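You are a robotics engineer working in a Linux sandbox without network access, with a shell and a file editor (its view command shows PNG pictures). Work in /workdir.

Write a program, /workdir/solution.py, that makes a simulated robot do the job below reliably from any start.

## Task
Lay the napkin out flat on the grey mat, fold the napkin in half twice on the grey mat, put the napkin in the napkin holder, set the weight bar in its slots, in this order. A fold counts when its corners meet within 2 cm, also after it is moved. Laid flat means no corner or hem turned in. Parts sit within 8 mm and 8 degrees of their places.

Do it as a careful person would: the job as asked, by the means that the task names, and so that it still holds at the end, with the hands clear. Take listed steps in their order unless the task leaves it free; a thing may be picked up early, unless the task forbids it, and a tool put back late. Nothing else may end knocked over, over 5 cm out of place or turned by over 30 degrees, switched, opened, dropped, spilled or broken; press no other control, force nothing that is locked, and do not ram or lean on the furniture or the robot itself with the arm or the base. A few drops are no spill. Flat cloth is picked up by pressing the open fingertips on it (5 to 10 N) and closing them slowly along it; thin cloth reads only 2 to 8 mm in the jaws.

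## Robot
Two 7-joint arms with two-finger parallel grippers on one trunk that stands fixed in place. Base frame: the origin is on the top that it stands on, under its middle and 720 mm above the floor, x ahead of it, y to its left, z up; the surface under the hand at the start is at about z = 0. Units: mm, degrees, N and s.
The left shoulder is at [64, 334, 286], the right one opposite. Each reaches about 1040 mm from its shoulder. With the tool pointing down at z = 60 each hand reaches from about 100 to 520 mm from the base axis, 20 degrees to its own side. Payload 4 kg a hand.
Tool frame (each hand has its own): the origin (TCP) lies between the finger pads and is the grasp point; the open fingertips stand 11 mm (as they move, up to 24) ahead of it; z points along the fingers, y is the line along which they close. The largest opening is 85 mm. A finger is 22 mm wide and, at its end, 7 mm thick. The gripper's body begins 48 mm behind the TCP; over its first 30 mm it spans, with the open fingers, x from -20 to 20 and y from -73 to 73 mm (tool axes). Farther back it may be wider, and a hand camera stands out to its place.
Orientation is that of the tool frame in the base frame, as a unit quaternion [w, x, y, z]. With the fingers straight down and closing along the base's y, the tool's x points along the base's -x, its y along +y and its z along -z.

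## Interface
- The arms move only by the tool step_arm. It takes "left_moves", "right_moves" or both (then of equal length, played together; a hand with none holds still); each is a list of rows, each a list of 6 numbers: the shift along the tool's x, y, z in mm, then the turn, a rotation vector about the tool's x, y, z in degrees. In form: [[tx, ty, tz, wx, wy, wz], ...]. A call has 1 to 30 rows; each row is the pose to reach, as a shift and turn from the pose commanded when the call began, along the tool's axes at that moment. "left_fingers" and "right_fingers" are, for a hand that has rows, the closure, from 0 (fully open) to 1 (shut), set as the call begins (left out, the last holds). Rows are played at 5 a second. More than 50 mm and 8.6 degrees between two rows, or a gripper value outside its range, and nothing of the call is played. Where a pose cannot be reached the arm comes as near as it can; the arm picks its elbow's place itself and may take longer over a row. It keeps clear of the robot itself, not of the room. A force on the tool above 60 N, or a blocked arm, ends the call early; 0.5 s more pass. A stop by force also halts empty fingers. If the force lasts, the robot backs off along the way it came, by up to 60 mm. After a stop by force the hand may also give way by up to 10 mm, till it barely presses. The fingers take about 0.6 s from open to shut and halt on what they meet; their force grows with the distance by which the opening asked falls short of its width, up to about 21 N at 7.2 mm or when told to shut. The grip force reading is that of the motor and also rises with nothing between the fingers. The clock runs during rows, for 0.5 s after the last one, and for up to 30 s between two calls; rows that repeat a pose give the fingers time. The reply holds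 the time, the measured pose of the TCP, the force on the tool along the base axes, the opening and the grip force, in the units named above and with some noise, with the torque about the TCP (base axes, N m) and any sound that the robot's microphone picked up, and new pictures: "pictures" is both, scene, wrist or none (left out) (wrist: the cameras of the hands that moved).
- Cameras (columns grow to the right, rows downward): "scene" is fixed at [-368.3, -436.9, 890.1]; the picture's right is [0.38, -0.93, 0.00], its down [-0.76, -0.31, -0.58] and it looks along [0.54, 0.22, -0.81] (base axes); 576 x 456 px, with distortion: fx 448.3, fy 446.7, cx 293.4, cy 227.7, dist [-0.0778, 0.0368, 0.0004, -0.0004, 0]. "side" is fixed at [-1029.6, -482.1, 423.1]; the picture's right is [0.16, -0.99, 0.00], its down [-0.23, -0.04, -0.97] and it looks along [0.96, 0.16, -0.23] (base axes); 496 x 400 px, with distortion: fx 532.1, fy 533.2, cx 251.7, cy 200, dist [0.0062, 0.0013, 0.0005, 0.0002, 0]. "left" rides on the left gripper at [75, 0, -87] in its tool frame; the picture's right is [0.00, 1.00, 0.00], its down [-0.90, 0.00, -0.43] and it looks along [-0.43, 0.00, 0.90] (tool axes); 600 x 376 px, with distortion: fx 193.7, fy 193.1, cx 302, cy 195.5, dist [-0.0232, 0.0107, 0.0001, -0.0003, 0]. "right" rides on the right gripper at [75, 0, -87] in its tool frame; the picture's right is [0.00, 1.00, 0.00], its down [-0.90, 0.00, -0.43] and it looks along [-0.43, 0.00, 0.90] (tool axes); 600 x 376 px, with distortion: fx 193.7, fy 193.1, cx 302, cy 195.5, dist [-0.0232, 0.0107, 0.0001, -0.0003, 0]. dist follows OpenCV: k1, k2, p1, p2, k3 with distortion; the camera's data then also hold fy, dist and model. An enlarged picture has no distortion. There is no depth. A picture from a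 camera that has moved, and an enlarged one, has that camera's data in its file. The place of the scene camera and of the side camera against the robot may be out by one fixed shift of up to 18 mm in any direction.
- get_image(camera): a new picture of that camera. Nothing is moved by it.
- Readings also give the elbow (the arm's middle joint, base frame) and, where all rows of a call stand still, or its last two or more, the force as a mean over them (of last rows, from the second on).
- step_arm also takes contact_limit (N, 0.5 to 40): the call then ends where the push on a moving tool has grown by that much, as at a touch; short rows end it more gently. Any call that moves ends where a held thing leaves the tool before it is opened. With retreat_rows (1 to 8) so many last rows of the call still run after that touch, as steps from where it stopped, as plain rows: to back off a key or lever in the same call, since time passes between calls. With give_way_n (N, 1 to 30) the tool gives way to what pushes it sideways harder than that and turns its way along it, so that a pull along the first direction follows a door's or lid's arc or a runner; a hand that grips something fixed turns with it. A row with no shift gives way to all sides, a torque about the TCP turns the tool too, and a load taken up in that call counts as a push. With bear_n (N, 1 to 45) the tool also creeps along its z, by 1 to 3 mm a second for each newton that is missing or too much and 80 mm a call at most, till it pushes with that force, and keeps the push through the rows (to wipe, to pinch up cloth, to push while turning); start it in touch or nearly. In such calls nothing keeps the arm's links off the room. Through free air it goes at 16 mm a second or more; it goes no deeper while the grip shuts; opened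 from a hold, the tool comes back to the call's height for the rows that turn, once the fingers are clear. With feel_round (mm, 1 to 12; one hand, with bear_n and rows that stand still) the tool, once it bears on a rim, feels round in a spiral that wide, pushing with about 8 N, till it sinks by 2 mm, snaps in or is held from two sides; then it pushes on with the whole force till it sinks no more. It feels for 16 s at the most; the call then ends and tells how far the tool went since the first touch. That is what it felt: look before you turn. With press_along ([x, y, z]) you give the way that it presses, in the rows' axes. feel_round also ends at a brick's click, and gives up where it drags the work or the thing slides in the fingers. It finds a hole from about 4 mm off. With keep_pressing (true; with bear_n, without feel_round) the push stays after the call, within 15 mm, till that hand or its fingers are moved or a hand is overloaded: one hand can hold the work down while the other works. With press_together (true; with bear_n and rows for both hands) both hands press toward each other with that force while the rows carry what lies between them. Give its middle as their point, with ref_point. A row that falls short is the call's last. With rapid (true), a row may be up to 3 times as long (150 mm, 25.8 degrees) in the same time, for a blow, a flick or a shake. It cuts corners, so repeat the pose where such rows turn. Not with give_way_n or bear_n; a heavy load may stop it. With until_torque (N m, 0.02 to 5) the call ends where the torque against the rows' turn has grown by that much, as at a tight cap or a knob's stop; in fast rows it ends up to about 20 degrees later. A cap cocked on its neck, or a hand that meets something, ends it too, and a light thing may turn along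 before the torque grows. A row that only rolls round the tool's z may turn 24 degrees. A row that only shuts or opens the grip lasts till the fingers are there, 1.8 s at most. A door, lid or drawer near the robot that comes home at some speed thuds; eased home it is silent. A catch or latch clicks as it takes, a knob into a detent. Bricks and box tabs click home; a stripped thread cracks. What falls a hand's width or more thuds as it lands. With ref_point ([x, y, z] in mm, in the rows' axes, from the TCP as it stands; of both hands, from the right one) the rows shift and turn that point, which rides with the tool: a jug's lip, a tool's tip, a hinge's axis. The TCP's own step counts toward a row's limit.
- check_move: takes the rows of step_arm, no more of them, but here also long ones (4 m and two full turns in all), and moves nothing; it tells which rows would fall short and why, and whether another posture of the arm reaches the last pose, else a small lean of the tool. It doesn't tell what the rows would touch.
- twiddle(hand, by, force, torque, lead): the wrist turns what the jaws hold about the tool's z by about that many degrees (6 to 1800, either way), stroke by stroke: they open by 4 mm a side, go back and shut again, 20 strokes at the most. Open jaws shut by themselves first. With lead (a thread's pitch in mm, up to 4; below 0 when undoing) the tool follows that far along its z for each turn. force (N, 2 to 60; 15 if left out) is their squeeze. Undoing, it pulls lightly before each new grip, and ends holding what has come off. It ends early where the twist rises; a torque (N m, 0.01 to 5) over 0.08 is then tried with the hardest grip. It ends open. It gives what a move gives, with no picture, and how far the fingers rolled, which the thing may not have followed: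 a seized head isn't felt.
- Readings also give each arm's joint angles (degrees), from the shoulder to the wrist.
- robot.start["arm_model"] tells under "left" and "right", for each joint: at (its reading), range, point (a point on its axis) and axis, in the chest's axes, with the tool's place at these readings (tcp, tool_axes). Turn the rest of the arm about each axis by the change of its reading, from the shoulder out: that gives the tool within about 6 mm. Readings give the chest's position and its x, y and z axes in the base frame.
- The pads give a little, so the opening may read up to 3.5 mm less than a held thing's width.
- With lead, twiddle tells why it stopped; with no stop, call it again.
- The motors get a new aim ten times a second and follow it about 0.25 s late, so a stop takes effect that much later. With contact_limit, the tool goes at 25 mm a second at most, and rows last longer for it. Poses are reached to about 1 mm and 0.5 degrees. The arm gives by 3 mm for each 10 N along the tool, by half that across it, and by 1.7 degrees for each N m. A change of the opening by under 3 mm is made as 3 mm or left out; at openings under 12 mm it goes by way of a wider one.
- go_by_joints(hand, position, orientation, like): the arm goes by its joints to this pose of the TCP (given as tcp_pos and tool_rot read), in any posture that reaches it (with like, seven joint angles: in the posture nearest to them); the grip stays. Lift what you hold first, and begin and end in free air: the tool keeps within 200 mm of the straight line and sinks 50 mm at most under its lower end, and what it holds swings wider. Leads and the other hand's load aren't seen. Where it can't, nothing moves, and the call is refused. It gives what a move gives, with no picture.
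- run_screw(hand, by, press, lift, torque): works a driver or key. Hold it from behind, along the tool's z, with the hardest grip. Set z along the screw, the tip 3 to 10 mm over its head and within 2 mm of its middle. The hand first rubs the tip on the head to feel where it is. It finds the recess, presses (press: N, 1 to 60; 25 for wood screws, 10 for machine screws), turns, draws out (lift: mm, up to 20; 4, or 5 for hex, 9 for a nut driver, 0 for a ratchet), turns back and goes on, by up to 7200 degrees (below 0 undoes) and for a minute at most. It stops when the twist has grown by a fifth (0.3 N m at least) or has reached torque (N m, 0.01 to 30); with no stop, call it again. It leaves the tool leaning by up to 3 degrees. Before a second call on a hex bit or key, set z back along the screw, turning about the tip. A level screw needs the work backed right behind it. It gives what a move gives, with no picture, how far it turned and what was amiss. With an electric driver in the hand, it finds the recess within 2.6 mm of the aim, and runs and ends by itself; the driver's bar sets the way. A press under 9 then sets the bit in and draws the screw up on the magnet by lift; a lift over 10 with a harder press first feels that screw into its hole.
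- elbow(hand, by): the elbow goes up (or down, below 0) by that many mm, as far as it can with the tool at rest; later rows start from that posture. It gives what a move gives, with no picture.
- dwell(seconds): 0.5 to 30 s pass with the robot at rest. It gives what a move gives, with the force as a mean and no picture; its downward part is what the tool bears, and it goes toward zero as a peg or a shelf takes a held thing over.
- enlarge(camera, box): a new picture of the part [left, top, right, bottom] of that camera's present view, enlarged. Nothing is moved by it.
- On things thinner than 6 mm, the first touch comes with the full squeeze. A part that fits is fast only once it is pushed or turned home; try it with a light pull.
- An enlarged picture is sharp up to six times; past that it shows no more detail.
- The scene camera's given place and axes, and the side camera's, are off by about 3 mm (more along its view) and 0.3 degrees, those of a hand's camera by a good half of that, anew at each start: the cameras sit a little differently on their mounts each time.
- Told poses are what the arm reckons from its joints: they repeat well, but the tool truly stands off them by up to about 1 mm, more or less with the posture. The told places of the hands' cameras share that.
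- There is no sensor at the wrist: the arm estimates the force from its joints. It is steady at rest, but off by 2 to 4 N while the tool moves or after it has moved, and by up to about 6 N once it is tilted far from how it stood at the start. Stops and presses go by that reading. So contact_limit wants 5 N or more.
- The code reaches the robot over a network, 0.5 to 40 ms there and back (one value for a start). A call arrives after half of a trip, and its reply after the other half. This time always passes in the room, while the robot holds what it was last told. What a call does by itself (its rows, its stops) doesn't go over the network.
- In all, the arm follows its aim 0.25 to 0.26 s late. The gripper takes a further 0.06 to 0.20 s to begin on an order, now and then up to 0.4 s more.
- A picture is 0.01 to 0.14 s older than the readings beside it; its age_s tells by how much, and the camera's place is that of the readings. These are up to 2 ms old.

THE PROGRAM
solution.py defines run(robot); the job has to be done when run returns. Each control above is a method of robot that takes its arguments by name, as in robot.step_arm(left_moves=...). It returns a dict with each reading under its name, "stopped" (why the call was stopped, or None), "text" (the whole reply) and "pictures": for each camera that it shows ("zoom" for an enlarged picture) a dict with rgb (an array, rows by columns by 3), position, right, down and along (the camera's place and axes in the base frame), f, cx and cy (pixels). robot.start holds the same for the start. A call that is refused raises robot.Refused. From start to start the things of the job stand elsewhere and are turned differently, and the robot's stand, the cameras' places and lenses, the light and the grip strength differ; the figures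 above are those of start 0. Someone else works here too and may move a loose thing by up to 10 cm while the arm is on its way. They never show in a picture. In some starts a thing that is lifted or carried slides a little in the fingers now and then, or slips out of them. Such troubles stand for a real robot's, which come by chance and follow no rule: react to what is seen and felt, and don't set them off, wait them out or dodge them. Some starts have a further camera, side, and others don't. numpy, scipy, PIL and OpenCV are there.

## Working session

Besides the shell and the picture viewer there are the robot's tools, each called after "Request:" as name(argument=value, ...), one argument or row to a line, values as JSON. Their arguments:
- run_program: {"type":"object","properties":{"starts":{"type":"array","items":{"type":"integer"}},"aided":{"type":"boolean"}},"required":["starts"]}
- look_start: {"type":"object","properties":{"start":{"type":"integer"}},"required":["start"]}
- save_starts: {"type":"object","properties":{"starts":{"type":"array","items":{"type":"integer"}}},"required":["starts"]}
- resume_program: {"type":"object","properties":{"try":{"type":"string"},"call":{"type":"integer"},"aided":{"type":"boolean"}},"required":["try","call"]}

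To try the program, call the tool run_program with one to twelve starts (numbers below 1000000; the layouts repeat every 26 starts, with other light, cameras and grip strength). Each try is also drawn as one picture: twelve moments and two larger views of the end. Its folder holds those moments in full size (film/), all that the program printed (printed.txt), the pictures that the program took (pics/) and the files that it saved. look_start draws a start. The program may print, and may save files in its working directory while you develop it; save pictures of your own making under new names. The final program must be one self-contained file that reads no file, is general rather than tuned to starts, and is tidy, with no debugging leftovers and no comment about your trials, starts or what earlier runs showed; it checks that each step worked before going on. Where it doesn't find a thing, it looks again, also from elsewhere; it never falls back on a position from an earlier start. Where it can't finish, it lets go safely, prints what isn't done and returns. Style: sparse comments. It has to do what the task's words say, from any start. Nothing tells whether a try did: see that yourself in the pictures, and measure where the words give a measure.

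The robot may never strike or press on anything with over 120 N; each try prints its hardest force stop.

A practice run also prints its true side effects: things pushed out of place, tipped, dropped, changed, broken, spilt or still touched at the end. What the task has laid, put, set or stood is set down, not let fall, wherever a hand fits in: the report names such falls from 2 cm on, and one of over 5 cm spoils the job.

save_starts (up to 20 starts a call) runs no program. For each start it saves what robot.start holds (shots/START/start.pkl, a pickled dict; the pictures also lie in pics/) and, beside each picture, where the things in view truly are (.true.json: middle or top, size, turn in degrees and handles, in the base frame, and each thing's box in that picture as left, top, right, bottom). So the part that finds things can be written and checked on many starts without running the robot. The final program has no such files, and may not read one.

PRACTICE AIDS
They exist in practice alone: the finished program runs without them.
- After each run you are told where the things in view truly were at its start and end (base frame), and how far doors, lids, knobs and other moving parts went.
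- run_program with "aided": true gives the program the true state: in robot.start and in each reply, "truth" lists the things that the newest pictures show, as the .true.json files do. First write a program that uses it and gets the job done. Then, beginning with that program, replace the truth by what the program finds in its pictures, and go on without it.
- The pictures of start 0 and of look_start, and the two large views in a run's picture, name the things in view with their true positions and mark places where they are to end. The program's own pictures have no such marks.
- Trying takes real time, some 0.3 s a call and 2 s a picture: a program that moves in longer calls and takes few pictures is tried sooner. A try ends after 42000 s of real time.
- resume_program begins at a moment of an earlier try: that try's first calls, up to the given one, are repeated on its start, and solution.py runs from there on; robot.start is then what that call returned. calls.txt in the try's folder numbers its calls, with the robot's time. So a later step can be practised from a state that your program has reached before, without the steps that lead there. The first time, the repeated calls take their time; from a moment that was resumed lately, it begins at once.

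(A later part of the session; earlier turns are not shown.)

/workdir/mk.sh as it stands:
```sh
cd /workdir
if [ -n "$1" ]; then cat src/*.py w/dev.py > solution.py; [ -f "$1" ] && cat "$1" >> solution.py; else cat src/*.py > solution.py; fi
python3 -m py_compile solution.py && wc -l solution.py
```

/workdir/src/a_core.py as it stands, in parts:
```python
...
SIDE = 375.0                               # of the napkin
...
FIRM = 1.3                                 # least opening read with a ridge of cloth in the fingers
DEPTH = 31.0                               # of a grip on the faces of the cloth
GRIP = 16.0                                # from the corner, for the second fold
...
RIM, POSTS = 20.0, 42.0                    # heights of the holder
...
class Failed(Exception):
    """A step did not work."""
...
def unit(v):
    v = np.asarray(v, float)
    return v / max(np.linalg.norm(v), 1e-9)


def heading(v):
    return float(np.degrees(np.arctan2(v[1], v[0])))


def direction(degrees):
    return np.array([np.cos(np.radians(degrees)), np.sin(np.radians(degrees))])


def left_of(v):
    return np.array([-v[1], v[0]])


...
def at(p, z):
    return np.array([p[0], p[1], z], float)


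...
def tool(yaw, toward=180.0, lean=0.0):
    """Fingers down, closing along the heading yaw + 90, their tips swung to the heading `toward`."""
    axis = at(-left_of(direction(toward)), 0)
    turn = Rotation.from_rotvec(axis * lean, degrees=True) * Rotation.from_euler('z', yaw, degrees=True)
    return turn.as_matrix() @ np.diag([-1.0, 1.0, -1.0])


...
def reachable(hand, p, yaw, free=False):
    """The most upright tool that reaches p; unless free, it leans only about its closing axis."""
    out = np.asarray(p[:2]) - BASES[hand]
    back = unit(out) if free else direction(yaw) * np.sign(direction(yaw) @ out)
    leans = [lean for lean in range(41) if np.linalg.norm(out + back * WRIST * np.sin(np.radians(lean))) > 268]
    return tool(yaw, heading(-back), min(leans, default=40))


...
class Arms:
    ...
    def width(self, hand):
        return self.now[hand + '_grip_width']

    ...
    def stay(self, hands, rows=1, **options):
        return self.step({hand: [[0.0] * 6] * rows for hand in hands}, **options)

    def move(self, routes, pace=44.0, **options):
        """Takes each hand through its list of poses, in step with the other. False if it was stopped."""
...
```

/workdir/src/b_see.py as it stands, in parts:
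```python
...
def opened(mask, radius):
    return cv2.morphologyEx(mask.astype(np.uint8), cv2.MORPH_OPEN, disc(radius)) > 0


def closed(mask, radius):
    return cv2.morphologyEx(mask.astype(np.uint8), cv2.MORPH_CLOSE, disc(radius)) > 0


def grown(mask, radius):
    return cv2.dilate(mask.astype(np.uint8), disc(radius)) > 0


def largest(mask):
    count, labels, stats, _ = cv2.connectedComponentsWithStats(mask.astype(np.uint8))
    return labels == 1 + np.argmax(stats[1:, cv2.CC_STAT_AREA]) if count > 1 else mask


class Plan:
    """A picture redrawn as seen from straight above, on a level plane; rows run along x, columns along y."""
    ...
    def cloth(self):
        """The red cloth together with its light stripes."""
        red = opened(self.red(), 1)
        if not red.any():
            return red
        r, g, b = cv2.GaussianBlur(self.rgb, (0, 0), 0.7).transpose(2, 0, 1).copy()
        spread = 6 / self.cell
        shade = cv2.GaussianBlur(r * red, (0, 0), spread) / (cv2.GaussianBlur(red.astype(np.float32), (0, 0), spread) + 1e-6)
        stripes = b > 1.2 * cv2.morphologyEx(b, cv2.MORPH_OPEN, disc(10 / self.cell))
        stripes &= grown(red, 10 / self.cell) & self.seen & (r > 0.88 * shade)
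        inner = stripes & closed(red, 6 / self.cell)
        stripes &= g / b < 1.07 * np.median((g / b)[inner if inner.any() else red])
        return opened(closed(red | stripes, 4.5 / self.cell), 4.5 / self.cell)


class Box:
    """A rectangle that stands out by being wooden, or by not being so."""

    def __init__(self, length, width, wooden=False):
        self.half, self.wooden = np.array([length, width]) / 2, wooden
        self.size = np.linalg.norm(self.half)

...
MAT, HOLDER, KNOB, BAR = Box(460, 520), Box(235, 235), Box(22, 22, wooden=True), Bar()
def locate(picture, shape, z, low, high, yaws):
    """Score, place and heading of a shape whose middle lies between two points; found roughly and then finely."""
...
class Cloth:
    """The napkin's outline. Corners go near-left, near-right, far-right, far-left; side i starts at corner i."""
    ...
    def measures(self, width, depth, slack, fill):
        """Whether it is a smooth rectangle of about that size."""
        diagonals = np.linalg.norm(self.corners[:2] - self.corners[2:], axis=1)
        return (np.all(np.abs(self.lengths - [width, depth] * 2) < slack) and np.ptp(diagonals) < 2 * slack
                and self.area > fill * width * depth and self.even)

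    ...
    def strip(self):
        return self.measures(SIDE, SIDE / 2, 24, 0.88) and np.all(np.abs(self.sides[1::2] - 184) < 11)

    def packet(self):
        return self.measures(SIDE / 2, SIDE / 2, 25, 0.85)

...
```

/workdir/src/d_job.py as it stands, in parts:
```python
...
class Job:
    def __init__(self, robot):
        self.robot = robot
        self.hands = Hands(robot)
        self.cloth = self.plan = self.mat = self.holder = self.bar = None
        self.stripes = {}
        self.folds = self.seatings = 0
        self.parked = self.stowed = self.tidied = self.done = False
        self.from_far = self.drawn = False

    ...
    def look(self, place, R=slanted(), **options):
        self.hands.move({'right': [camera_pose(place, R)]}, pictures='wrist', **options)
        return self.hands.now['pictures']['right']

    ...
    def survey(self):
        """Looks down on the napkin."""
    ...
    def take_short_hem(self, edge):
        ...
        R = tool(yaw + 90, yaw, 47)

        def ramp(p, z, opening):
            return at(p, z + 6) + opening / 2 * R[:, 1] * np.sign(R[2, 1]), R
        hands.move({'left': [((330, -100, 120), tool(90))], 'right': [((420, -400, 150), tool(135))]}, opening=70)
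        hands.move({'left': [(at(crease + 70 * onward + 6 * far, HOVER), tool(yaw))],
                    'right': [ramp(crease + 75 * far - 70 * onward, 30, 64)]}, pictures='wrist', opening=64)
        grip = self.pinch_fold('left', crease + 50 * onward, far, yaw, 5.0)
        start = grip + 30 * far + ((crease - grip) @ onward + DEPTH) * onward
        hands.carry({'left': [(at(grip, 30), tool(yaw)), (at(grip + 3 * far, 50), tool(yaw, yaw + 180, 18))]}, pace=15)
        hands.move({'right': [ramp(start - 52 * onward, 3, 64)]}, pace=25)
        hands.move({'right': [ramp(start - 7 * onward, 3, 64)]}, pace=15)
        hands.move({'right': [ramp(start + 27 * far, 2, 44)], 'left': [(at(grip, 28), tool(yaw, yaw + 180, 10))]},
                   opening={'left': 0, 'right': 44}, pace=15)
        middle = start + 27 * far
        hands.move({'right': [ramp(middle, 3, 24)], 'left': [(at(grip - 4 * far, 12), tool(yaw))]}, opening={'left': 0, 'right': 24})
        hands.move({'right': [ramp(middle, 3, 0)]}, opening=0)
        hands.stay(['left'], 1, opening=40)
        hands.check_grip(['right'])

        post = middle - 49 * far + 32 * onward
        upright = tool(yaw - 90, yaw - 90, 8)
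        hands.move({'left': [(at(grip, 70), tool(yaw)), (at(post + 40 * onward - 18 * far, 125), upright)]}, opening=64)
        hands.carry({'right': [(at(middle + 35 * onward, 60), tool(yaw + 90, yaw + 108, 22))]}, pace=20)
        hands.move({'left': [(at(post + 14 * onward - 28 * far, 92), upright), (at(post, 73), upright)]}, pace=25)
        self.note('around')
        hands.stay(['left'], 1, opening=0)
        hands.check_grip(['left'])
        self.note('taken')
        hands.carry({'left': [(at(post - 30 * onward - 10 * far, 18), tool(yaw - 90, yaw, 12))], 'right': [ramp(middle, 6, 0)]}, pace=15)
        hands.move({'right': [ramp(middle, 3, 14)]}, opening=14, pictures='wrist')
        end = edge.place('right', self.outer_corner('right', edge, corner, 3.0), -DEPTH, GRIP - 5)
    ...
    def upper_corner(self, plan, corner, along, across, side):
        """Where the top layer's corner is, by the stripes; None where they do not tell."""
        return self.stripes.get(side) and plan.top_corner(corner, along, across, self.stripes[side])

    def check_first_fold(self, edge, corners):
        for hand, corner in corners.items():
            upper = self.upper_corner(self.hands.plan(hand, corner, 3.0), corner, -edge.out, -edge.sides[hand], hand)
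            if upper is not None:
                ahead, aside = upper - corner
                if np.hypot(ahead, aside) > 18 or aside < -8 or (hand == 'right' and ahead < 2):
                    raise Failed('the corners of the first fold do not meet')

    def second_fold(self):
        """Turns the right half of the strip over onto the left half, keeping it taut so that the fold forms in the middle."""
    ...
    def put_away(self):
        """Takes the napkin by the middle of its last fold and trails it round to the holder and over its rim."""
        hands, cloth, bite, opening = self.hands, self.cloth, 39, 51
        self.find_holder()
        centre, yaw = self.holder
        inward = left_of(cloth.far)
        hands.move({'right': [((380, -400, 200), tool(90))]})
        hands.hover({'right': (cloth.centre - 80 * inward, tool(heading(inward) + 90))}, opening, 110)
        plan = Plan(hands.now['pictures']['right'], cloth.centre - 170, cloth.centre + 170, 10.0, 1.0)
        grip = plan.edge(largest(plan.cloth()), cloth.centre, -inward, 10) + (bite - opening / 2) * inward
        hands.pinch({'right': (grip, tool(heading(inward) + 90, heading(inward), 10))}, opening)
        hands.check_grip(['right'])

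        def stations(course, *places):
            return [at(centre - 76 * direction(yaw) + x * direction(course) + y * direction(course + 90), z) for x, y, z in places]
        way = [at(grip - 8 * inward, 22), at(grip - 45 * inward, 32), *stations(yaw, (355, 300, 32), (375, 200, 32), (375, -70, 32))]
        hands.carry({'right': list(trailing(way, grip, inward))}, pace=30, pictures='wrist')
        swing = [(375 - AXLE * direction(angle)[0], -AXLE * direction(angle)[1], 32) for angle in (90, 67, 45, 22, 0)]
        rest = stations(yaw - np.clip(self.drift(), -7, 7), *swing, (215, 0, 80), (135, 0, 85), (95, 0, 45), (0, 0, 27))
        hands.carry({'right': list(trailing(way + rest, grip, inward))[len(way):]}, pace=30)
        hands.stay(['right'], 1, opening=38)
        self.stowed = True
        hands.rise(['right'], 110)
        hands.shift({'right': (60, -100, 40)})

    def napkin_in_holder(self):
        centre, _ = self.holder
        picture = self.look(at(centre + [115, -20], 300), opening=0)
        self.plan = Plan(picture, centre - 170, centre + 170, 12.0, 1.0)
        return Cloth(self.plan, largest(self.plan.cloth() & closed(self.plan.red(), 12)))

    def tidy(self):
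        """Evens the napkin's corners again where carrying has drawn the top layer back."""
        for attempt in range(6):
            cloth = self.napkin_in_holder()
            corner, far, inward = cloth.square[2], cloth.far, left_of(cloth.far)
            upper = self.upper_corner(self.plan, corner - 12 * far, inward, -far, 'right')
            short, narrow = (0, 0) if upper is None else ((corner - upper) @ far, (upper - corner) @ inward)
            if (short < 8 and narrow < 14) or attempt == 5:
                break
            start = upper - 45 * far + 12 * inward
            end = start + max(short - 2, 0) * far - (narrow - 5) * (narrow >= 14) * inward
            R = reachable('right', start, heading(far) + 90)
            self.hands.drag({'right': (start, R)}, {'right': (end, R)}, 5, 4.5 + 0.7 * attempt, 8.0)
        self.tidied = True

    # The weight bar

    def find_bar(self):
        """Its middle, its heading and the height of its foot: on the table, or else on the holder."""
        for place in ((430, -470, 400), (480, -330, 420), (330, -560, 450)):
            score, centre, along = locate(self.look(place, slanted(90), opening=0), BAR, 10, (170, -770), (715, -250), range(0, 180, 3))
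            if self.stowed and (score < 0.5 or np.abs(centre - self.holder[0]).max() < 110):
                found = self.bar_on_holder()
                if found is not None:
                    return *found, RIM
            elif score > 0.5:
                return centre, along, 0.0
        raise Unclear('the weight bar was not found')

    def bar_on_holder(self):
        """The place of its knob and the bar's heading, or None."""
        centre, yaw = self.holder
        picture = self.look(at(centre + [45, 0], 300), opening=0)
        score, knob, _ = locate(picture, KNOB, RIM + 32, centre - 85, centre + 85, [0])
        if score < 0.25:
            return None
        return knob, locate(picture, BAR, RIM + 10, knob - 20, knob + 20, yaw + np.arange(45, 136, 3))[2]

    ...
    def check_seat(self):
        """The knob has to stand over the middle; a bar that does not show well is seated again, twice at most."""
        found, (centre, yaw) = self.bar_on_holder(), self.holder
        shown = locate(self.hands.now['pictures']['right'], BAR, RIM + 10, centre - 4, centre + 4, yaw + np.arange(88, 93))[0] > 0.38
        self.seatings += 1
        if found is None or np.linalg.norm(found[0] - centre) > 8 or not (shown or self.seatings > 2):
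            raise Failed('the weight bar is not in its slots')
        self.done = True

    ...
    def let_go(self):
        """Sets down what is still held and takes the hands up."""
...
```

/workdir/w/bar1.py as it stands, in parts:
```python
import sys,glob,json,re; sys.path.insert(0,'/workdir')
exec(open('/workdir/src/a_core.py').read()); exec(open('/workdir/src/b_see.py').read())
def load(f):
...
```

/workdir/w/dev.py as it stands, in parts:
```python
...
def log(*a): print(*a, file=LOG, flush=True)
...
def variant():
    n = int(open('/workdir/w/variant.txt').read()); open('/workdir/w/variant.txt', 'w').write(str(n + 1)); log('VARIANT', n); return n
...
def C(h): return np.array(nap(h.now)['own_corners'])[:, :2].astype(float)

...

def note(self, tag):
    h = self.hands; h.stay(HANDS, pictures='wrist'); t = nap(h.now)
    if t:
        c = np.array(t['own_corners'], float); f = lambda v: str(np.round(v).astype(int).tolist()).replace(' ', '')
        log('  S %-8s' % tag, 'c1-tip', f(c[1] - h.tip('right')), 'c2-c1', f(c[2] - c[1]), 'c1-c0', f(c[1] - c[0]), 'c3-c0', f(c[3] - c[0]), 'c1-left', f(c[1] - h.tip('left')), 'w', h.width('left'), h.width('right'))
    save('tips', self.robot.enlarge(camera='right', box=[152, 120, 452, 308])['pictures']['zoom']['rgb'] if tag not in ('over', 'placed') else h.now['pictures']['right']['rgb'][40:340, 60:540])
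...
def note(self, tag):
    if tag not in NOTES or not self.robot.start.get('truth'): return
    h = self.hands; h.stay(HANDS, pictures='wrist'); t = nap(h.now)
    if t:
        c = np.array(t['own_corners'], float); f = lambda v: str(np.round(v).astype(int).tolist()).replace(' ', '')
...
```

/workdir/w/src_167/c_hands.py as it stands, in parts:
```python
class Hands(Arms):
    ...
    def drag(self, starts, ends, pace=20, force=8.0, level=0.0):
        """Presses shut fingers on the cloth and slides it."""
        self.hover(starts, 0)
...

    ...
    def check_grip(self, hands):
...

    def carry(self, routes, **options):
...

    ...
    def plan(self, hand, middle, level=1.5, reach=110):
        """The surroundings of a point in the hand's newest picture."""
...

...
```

```bash
cd /workdir && cat w/cr.py && grep -n "take_short\|pinch_fold\|  P \|  S " runs/181_start91/log.txt | sed -n 5,40p | cut -c1-190
```

```text
import glob,re,json,sys,numpy as np
for d in sorted(sum((glob.glob('runs/%s_start*'%r) for r in sys.argv[1:]),[])):
    L=open(d+'/log.txt').read().split('\n')
    for i,l in enumerate(L):
        if l.startswith('pinch_fold'):
            def g(l): c=np.array(json.loads(re.search(r'\| (\[\[.*\]\])',l)[1])); return c
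            e=[x for x in L[i-3:i] if 'EDGE' in x][-1]; j=[k for k in range(i,i+30) if L[k].startswith('take_short')][0]
            p=[x for x in L[i:j] if x.startswith('pinch:')][0]; h=[x for x in L[j:j+40] if 'S held' in x]
            c0,c1,c2=g(l),g(p),g(L[j]); ex=float(re.search(r'\[ *([\d.]+) +(-[\d.]+) *\]$',e)[1])
            print(d[5:],'R',(c0[2]-c0[1])[:2],'c1-edge %.0f'%(c0[1][0]-ex),'pinch',(c1[2]-c1[1])[0],'moved',(c1[1]-c0[1])[0],re.search(r'l(\[.*?\]) F\S* w([\d.]+)',p).groups(),'n',sum(x.startswith('settle') for x in L[i:j]),'lift',(c2[2]-c2[1])[0], h and re.search(r'c2-c1 (\S+)',h[0])[1])
117:take_short_:7    t173.6 r383 l[329,-100,121] F[-1,0,0] w70.5 r[420,-400,150] F[1,1,1] w70.5 | [[403,79,2],[405,-299,4],[415,-293,1],[409,81,1]] 0.52 16.0
118:take_short_:9    t176.1 r386 l[236,-238,76] F[0,0,-2] w64.4 r[306,-355,59] F[2,0,-1] w64.4 | [[403,79,2],[405,-299,4],[415,-293,1],[409,81,1]] 0.52 16.0
120:pinch_fold:2     t177.3 r387 l[235,-258,35] F[-1,-1,1] w31.2 r[306,-355,59] F[2,0,0] w64.4 | [[403,79,2],[405,-299,4],[415,-293,1],[409,81,1]] 0.52 16.0
124:  P take_short_hem second_fold left -2.84 -3.00 7.8 1.6
125:take_short_:5    t182.8 r418 l[236,-256,43] F[-1,-1,2] w1.6 r[307,-355,59] F[2,0,-1] w64.4 | [[404,70,2],[389,-308,2],[395,-305,1],[409,72,1]] 0.49 68.0
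126:take_short_:3    t184.1 r423 l[237,-256,44] F[-1,-1,2] w1.6 r[264,-306,34] F[1,0,-2] w64.4 | [[404,70,2],[389,-308,2],[395,-305,1],[409,72,1]] 0.49 68.0
127:take_short_:3    t185.2 r429 l[237,-256,44] F[-1,-1,1] w1.6 r[266,-261,32] F[1,0,-1] w64.4 | [[404,70,2],[387,-309,2],[394,-306,1],[409,72,1]] 0.49 67.0
128:take_short_:2    t186.2 r436 l[235,-257,28] F[0,0,-1] w1.6 r[292,-260,24] F[2,2,-3] w44.5 | [[404,70,2],[385,-307,2],[393,-304,1],[409,72,1]] 0.48 45.0
129:take_short_:2    t187.1 r442 l[230,-257,12] F[-2,2,-1] w1.6 r[292,-268,17] F[1,2,-2] w24.4 | [[404,70,2],[384,-307,2],[392,-304,1],[409,72,1]] 0.49 25.0
130:take_short_:1    t188.4 r450 l[230,-257,12] F[-2,2,-2] w1.6 r[292,-275,9] F[2,2,2] w1.6 | [[404,70,2],[384,-307,2],[393,-305,1],[409,72,1]] 0.49 25.0
131:take_short_:1    t189.5 r455 l[230,-257,12] F[-2,2,-2] w39.6 r[292,-275,9] F[2,2,2] w1.6 | [[404,70,2],[384,-307,2],[393,-305,1],[409,72,1]] 0.5 25.0
132:take_short_:14   t192.9 r468 l[224,-205,125] F[-1,-1,-1] w64.7 r[292,-275,9] F[2,1,1] w1.6 | [[404,70,2],[384,-307,2],[393,-305,1],[409,72,1]] 0.5 25.0
133:take_short_:8    t195.0 r480 l[224,-205,125] F[-1,-1,-1] w64.7 r[292,-240,60] F[0,1,2] w1.6 | [[404,70,2],[355,-299,1],[388,-283,38],[409,72,1]] 0.46 88.0
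134:take_short_:4    t196.4 r486 l[243,-244,73] F[-2,-1,-1] w64.7 r[292,-240,59] F[0,1,2] w1.6 | [[404,70,2],[355,-299,1],[388,-283,38],[409,72,1]] 0.46 87.0
136:  S around   c1-tip [63,-59,-58] c2-c1 [33,15,37] c1-c0 [-49,-369,-1] c3-c0 [5,2,-1] w 64.7 1.6 c0 [404,70,2]
137:take_short_:1    t198.9 r498 l[243,-244,73] F[-2,-1,-1] w1.6 r[292,-240,59] F[0,1,2] w1.6 | [[404,70,2],[355,-299,1],[388,-283,38],[409,72,1]] 0.46 87.0
138:take_short_:8    t201.2 r512 l[230,-274,16] F[-5,0,-1] w1.6 r[293,-276,13] F[5,1,0] w1.6 | [[404,70,2],[379,-306,2],[385,-306,1],[409,72,1]] 0.48 30.0
139:take_short_:1    t202.4 r519 l[228,-274,16] F[-7,3,-1] w1.6 r[294,-273,13] F[8,-2,-1] w13.7 | [[404,70,2],[384,-307,1],[389,-305,1],[409,72,1]] 0.49 29.0
140:  S corner seen [ 391.7 -304.8] true [[384,-307,1],[389,-305,1]]
141:take_short_:8    t204.7 r528 l[233,-274,18] F[0,0,0] w1.6 r[377,-267,14] F[1,1,-2] w13.7 | [[404,70,2],[384,-306,7],[400,-294,22],[409,72,1]] 0.5 31.0
142:take_short_:1    t205.9 r533 l[233,-274,18] F[0,0,0] w1.6 r[380,-274,8] F[2,1,-1] w1.6 | [[404,70,2],[385,-306,4],[403,-292,25],[409,72,1]] 0.5 31.0
144:  S held     c1-tip [5,-32,-4] c2-c1 [18,14,21] c1-c0 [-19,-376,2] c3-c0 [5,2,-1] w 1.6 1.6 c0 [404,70,2]
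147:  S corner seen [409.8  75.5] true [[404,70,2],[409,72,1]]
163:  P pinch_side shake_out left -0.16 0.00 10.8 2.0
164:  P pinch_side shake_out right -0.08 0.00 6.3 2.3
186:  P pinch_side shake_out left 0.00 0.00 7.3 3.6
187:  P pinch_side shake_out right -0.16 0.00 9.6 1.6
207:  P pinch_side shake_out left 0.00 0.00 9.0 3.2
208:  P pinch_side shake_out right -0.16 0.00 7.5 2.3
228:  P pinch_side shake_out left 0.32 0.00 8.6 4.4
229:  P pinch_side shake_out right 0.00 0.00 8.0 2.9
248:  P pinch_side shake_out left 0.08 0.00 8.2 3.6
249:  P pinch_side shake_out right -0.08 0.00 7.7 2.0
269:  P take_corners shake_out left -1.79 -2.00 9.3 2.0
270:  P take_corners shake_out right -2.02 -2.00 7.1 1.6
290:  P pinch_side shake_out left 0.65 0.00 7.8 2.9
```

```bash
cd /workdir && ls runs | sed 's/_start.*//' | sort -n | uniq -c | awk '$1>=6{printf "%s(%s) ",$2,$1}'
```

```text
014(6) 115(6) 117(12) 122(12) 133(6) 148(12) 158(12) 159(12) 160(12) 161(10) 162(12) 167(12) 168(12) 181(12) # notes
```

```bash
cd /workdir && cat > w/ol.py <<'EOF'
import glob,re,json,sys,numpy as np
rows=[]
for d in sorted(sum((glob.glob('runs/%s_start*'%r) for r in sys.argv[1:]),[])):
    try: L=open(d+'/log.txt').read().split('\n')
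    except: continue
    for i,l in enumerate(L):
        if l.startswith('pinch_fold'):
            ts=[x for x in L[i:i+45] if x.startswith('take_short')]
            a=[x for x in L[i:i+45] if 'S around' in x]; h=[x for x in L[i:i+50] if 'S held' in x]
            if len(ts)<8 or not a: continue
            w=lambda x:re.findall(r' w([\d.]+)',x)
            ar=json.loads(re.search(r'c2-c1 (\S+)',a[0])[1])
            rows.append('%s:%s/%s/%s%s'%(d[5:].replace('_start','.'),w(ts[0])[0],w(ts[5])[1],h and '/'.join(re.search(r' w (\S+) (\S+)',h[0]).groups()),'*' if ar[2]>20 else ''))
print(' '.join(rows))
EOF
python3 w/ol.py 160 161 162 167 168 181
```

```text
160.1:1.4/2.2/[] 160.1:1.4/2.2/2.2/2.2 161.1:1.4/2.2/2.2/2.2 161.11:1.8/2.1/2.1/2.1 162.52:2.0/2.4/2.0/2.0 162.53:1.7/2.0/2.0/2.0 162.54:1.6/2.1/2.1/2.1* 162.55:1.9/1.9/1.9/1.9 162.56:1.6/1.9/1.9/1.9 162.57:1.9/1.9/1.9/1.9 162.58:1.5/2.0/2.0/2.0 162.59:1.9/1.9/1.9/1.9 162.60:1.9/1.9/1.9/1.9 162.61:1.6/1.9/1.9/1.9 162.62:2.0/2.0/2.0/2.0 162.63:1.6/2.0/2.0/2.0 167.64:1.6/2.0/2.0/2.0 167.65:1.6/2.0/2.0/2.0 167.66:1.9/1.9/1.9/1.9 167.67:2.1/2.1/2.1/2.1 167.68:2.1/2.1/2.1/2.1 167.69:2.0/2.0/2.0/2.0 167.70:1.6/1.9/1.9/1.9 167.71:2.0/2.0/2.0/2.0 167.72:1.7/2.0/2.0/1.7 167.73:1.7/2.0/2.0/2.0 167.74:2.0/2.3/2.0/2.0 167.75:1.7/2.1/2.1/2.1 168.76:2.0/2.0/2.0/2.0 168.77:1.6/1.9/1.9/1.9 168.78:1.6/1.9/1.9/1.9 168.79:1.9/1.9/1.9/1.9 168.80:1.7/2.0/2.0/2.0 168.81:1.4/2.2/2.2/2.5 168.82:2.1/2.1/2.1/2.1 168.83:2.0/2.0/2.0/2.0 168.84:2.0/2.0/2.0/2.0 168.85:2.0/2.0/2.0/2.0 168.86:2.1/2.1/2.1/2.1 168.87:2.0/2.0/2.0/2.0 181.83:2.0/2.0/2.0/2.0 181.88:2.0/2.0/2.0/2.0 181.89:1.6/1.6/1.9/1.6* 181.89:1.6/1.9/1.9/2.4 181.90:1.6/2.0/2.0/2.0 181.91:1.6/1.6/1.6/1.6* 181.91:1.6/2.0/2.0/2.0 181.92:1.9/1.9/1.9/1.9 181.93:2.0/2.0/2.0/2.0 181.94:2.0/2.0/2.0/2.0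 181.95:1.6/1.9/1.9/1.9 181.96:2.1/2.4/2.1/2.1 181.97:1.6/2.0/2.0/2.0 181.98:1.6/2.0/2.0/2.0
```

```bash
cd /workdir && rm -rf w/src_181 && cp -r src w/src_181 && python3 - <<'EOF'
import re
def sub(f,a,b):
    s=open(f).read(); assert s.count(a)==1,(f,a,s.count(a)); open(f,'w').write(s.replace(a,b))
J='src/d_job.py'; S='src/b_see.py'; A='src/a_core.py'
sub(S,"return self.measures(SIDE / 2, SIDE / 2, 25, 0.85)","return self.measures(SIDE / 2, SIDE / 2, 35, 0.82)")
sub(S,'''        return opened(closed(red | stripes, 4.5 / self.cell), 4.5 / self.cell)
''','''        return opened(closed(red | stripes, 4.5 / self.cell), 4.5 / self.cell)

    def pile(self):
        """The folded cloth together with the light hems of its lower layers."""
        red, light = largest(closed(self.red(), 6 / self.cell)), self.rgb[..., 1]
        stripes = light[red & self.stripes()]
        hems = grown(red, 9 / self.cell) & (light > 0.8 * np.median(stripes if len(stripes) else np.inf))
        return largest(opened(closed(red | hems, 3 / self.cell), 4 / self.cell))
''')
s=open(J).read()
a=s.index("    def napkin_in_holder(self):"); b=s.index("    # The weight bar")
s=s[:a]+'''    def napkin_in_holder(self):
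        centre, yaw = self.holder
        self.plan = Plan(self.look(at(centre + [115, -20], 300), opening=0), centre - 170, centre + 170, 8.0, 1.0)
        offsets = (self.plan.xy - centre) @ np.array([direction(yaw), direction(yaw + 90)]).T
        return Cloth(self.plan, self.plan.pile() & (np.abs(offsets) < 113).all(-1))

    def tidy(self):
        """Evens the napkin's corners again where carrying has drawn the top layer back."""
        force, before = 4.5, np.inf
        for attempt in range(8):
            cloth = self.napkin_in_holder()
            corner, far, inward = cloth.square[2], cloth.far, left_of(cloth.far)
            upper = self.upper_corner(self.plan, corner - 15 * far + 3 * inward, inward, -far, 'right')
            if upper is None:
                break
            pull = max((corner - upper) @ far - 2, 0) * far - max((upper - corner) @ inward - 5, 0) * inward
            gap = np.linalg.norm(pull)
            if gap < 6 or attempt == 7:
                break
            force, before = force + (gap > before - 2), gap
            start = upper - 45 * far + 12 * inward
            R = reachable('right', start, heading(far) + 90)
            self.hands.drag({'right': (start, R)}, {'right': (start + (gap + 4) * unit(pull), R)}, 5, force, 8.0)
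        self.tidied = True

'''+s[b:]
open(J,'w').write(s)
sub(J,"np.hypot(ahead, aside) > 18 or","np.hypot(ahead, aside) > 21 or")
sub(J,'''                found = self.bar_on_holder()
''','''                found = self.bar_on_holder(centre if score > 0.5 else self.holder[0])
''')
sub(J,'''    def bar_on_holder(self):
        """The place of its knob and the bar's heading, or None."""
        centre, yaw = self.holder
        picture = self.look(at(centre + [45, 0], 300), opening=0)
        score, knob, _ = locate(picture, KNOB, RIM + 32, centre - 85, centre + 85, [0])
''','''    def bar_on_holder(self, near):
        """The place of its knob and the bar's heading, or None."""
        centre, yaw = self.holder
        picture = self.look(at(near + [45, 0], 300), opening=0)
        score, knob, _ = locate(picture, KNOB, RIM + 32, np.maximum(near - 85, centre - 112), np.minimum(near + 85, centre + 112), [0])
''')
sub(J,"found, (centre, yaw) = self.bar_on_holder(), self.holder","centre, yaw = self.holder\n        found = self.bar_on_holder(centre)")
sub(J,'''        start = grip + 30 * far + ((crease - grip) @ onward + DEPTH) * onward
        hands.carry({'left': [(at(grip, 30), tool(yaw)), (at(grip + 3 * far, 50), tool(yaw, yaw + 180, 18))]}, pace=15)
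''','''        closer = min(5 * self.misses, 10)
        start = grip + (30 - closer) * far + ((crease - grip) @ onward + DEPTH) * onward
        hands.carry({'left': [(at(grip, 30), tool(yaw)), (at(grip + 3 * far, 50 + closer), tool(yaw, yaw + 180, 18))]}, pace=15)
''')
sub(J,'''        hands.move({'right': [ramp(start + 27 * far, 2, 44)], 'left': [(at(grip, 28), tool(yaw, yaw + 180, 10))]},
                   opening={'left': 0, 'right': 44}, pace=15)
        middle = start + 27 * far
''','''        middle = start + (27 + closer) * far
        hands.move({'right': [ramp(middle, 2, 44)], 'left': [(at(grip, 28), tool(yaw, yaw + 180, 10))]},
                   opening={'left': 0, 'right': 44}, pace=15)
''')
sub(J,'''        hands.stay(['left'], 1, opening=40)
        hands.check_grip(['right'])
''','''        hands.stay(['left'], 1, opening=40)
        if hands.width('right') < DOUBLE and self.misses < 2:
            self.misses += 1
            hands.move({'right': [ramp(middle, 3, 14), ramp(middle - 60 * onward, 3, 14)]}, opening=14, pace=12)
            raise Failed('the right hand holds only one layer')
        hands.check_grip(['right'])
''')
sub(J,"self.folds = self.seatings = 0","self.folds = self.misses = self.seatings = 0")
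sub(A,"DEPTH = 31.0 ","DOUBLE = 1.85                              # least opening read with two flat layers\nDEPTH = 31.0 ")
EOF
sh callat.sh 181_start91 "TRUE folds 1"; sed -n 1,20p callat.sh; cat w/e15.py | head -20; grep -n "def run" -A14 w/dev.py | head -30
```

```text
79 165.0 s step_arm
# usage: callat.sh RUN REGEX : call number of the last step before the first log line that matches
cd /workdir; t=$(awk -v r="$2" '$0 ~ r {print t; exit} / t[0-9]+\.[0-9] r/ {match($0,/ t[0-9]+\.[0-9]/); t=substr($0,RSTART+2,RLENGTH-2)}' runs/$1/log.txt); grep " $t s" runs/$1/calls.txt | head -1

def run(robot):
    job = self = Job(robot); job.folds = 2; job.parked = True; job.stripes = {'right': 33.5, 'left': 38.5}
    V = variant(); G = dict(globals(), V=V); exec(open('/workdir/w/par.txt').read(), G)
    lean, bite, opening = G['PAR']; low = 32
    hands = job.hands; cloth = job.survey(); inward = left_of(cloth.far)
    def show(tag):
        c = np.array(nap(hands.now)['own_corners'], float); print(tag, str((c[1:] - c[0]).astype(int).tolist()).replace(' ', ''), 'w', hands.width('right'), end='; ')
    self.find_holder(); centre, yaw = self.holder
    hands.move({'right': [((380, -400, 200), tool(90))]})
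    hands.hover({'right': (cloth.centre - 80 * inward, tool(heading(inward) + 90))}, opening, 110)
    print(G['PAR'], end=' '); show('pre')
    plan = Plan(hands.now['pictures']['right'], cloth.centre - 170, cloth.centre + 170, 10.0, 1.0)
    grip = plan.edge(largest(plan.cloth()), cloth.centre, -inward, 10) + (bite - opening / 2) * inward
    goals = {'right': (grip, tool(heading(inward) + 90, heading(inward), lean))}
    hands.press(goals, opening)
    hands.stay(goals, 1, bear_n=8.0, opening=0, pictures='wrist'); show('pinch')
    hands.settle(goals)
    def stations(course, *places):
        return [at(centre - 76 * direction(yaw) + x * direction(course) + y * direction(course + 90), z) for x, y, z in places]
```

```bash
cd /workdir && grep ORDER runs/181_start91/log.txt runs/181_start89/log.txt | head; sh callat.sh 181_start89 "TRUE folds 1"; cat > w/e16.py <<'EOF'

def run(robot):
    job = Job(robot); job.folds = 1; job.parked = True; job.stripes = {'right': 33.5, 'left': 38.5}
    job.misses = variant()
    job.survey()
    c = C(job.hands); near = lambda p: int(np.argmin(np.linalg.norm(c - p, axis=1)))
    for k in range(3):
        try:
            job.second_fold(); job.survey(); break
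        except Failed as e:
            print(e); job.let_go(); job.survey()
            if not job.cloth.strip(): print('no strip'); break
EOF
echo 1 > w/variant.txt; sh mk.sh w/e16.py
```

```text
runs/181_start91/log.txt:   ORDER [0, 1, 2, 3]
runs/181_start91/log.txt:   ORDER [2, 1, 0, 3]
runs/181_start89/log.txt:   ORDER [0, 1, 2, 3]
87 179.3 s step_arm
1403 solution.py
```

Request:
resume_program(
  try="181_start91",
  call=79,
  aided=true,
)

```text
start 91: the program ran to its end; ended at 234 s after 37 calls; force stops 0; side effects: none; picture: runs/182_start91/film.png
truly, at the start (base frame, mm): napkin middle [233.0, -118.0, 10.0], its own corners [[52.0, -37.0, 1.0], [171.0, -284.0, 1.0], [328.0, -260.0, 4.0], [222.0, 45.0, 1.0]], 53% lying open; grey mat top [182.0, -180.0, 0.0], turned -90.0 degrees; napkin holder top [100.0, -580.0, 4.0], turned -90.0 degrees; weight bar middle [298.0, -532.0, 17.0], turned -82.0 degrees; napkin holder middle [100.0, -580.0, 21.0], turned -90.0 degrees
truly, at the end (base frame, mm): napkin middle [312.0, -19.0, 4.0], its own corners [[404.0, 62.0, 1.0], [404.0, 59.0, 9.0], [407.0, 65.0, 8.0], [411.0, 63.0, 1.0]], 26% lying open; grey mat top [182.0, -180.0, 0.0], turned -90.0 degrees; napkin holder top [100.0, -580.0, 4.0], turned -90.0 degrees; weight bar middle [600.0, -571.0, 17.0], turned 90.0 degrees; napkin holder middle [100.0, -580.0, 21.0], turned -90.0 degrees
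```

```bash
cd /workdir && cat runs/182_start91/printed.txt | tail -3; grep "  S \|LETGO\|TRUE" runs/182_start91/log.txt | cut -c1-170; echo 0 > w/variant.txt
```

```text
   TRUE folds 1 open 0.52 top 16.0 mid [320.0, -112.0, 2.0] d03 6 d12 12 spread 380.0 [[403,79,2],[405,-299,4],[415,-293,1],[409,81,1]]
  S around   c1-tip [86,-44,-9] c2-c1 [9,2,-4] c1-c0 [-26,-353,49] c3-c0 [5,2,-1] w 64.7 2.0 c0 [404,68,2]
  S corner seen [ 388.4 -306.8] true [[381,-309,2],[386,-307,1]]
  S held     c1-tip [14,-19,17] c2-c1 [1,-2,3] c1-c0 [-14,-362,24] c3-c0 [5,2,-1] w 2.0 2.0 c0 [404,66,2]
  S corner seen [409.   69.8] true [[404,65,2],[409,67,1]]
   TRUE folds 2 open 0.26 top 26.0 mid [312.0, -19.0, 4.0] d03 7 d12 7 spread 11.4 [[404,62,1],[404,59,9],[407,65,8],[411,63,1]]
```

Request:
resume_program(
  try="181_start91",
  call=79,
  aided=true,
)

```text
start 91: the program ran to its end; ended at 264 s after 59 calls; force stops 0; side effects: none; picture: runs/183_start91/film.png
truly, at the start (base frame, mm): napkin middle [233.0, -118.0, 10.0], its own corners [[52.0, -37.0, 1.0], [171.0, -284.0, 1.0], [328.0, -260.0, 4.0], [222.0, 45.0, 1.0]], 53% lying open; grey mat top [182.0, -180.0, 0.0], turned -90.0 degrees; napkin holder top [100.0, -580.0, 4.0], turned -90.0 degrees; weight bar middle [298.0, -532.0, 17.0], turned -82.0 degrees; napkin holder middle [100.0, -580.0, 21.0], turned -90.0 degrees
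truly, at the end (base frame, mm): napkin middle [309.0, -23.0, 4.0], its own corners [[405.0, 54.0, 1.0], [410.0, 48.0, 8.0], [410.0, 55.0, 7.0], [411.0, 54.0, 1.0]], 26% lying open; grey mat top [182.0, -180.0, 0.0], turned -90.0 degrees; napkin holder top [100.0, -580.0, 4.0], turned -90.0 degrees; weight bar middle [600.0, -571.0, 17.0], turned 90.0 degrees; napkin holder middle [100.0, -580.0, 21.0], turned -90.0 degrees
the right hand holds only one layer
```

```bash
cd /workdir && cat > mk.sh <<'EOF'
cd /workdir
if [ -n "$1" ]; then cat src/*.py w/dev.py > solution.py; [ -f "$1" ] && cat "$1" >> solution.py; else
python3 - <<'PY'
import glob,re
s=''.join(open(f).read() for f in sorted(glob.glob('src/*.py')))
s=re.sub(r" *self\.note\(.*\)\n","",s).replace("    def note(self, tag):\n        pass\n\n","")
open('solution.py','w').write(s)
PY
fi
python3 -m py_compile solution.py && wc -l solution.py
EOF
sh mk.sh; grep -n "note" solution.py; python3 -m pyflakes solution.py 2>&1 | head; awk 'length>150' solution.py | wc -l
```

```text
1145 solution.py
python3.13: No module named pyflakes
3
```

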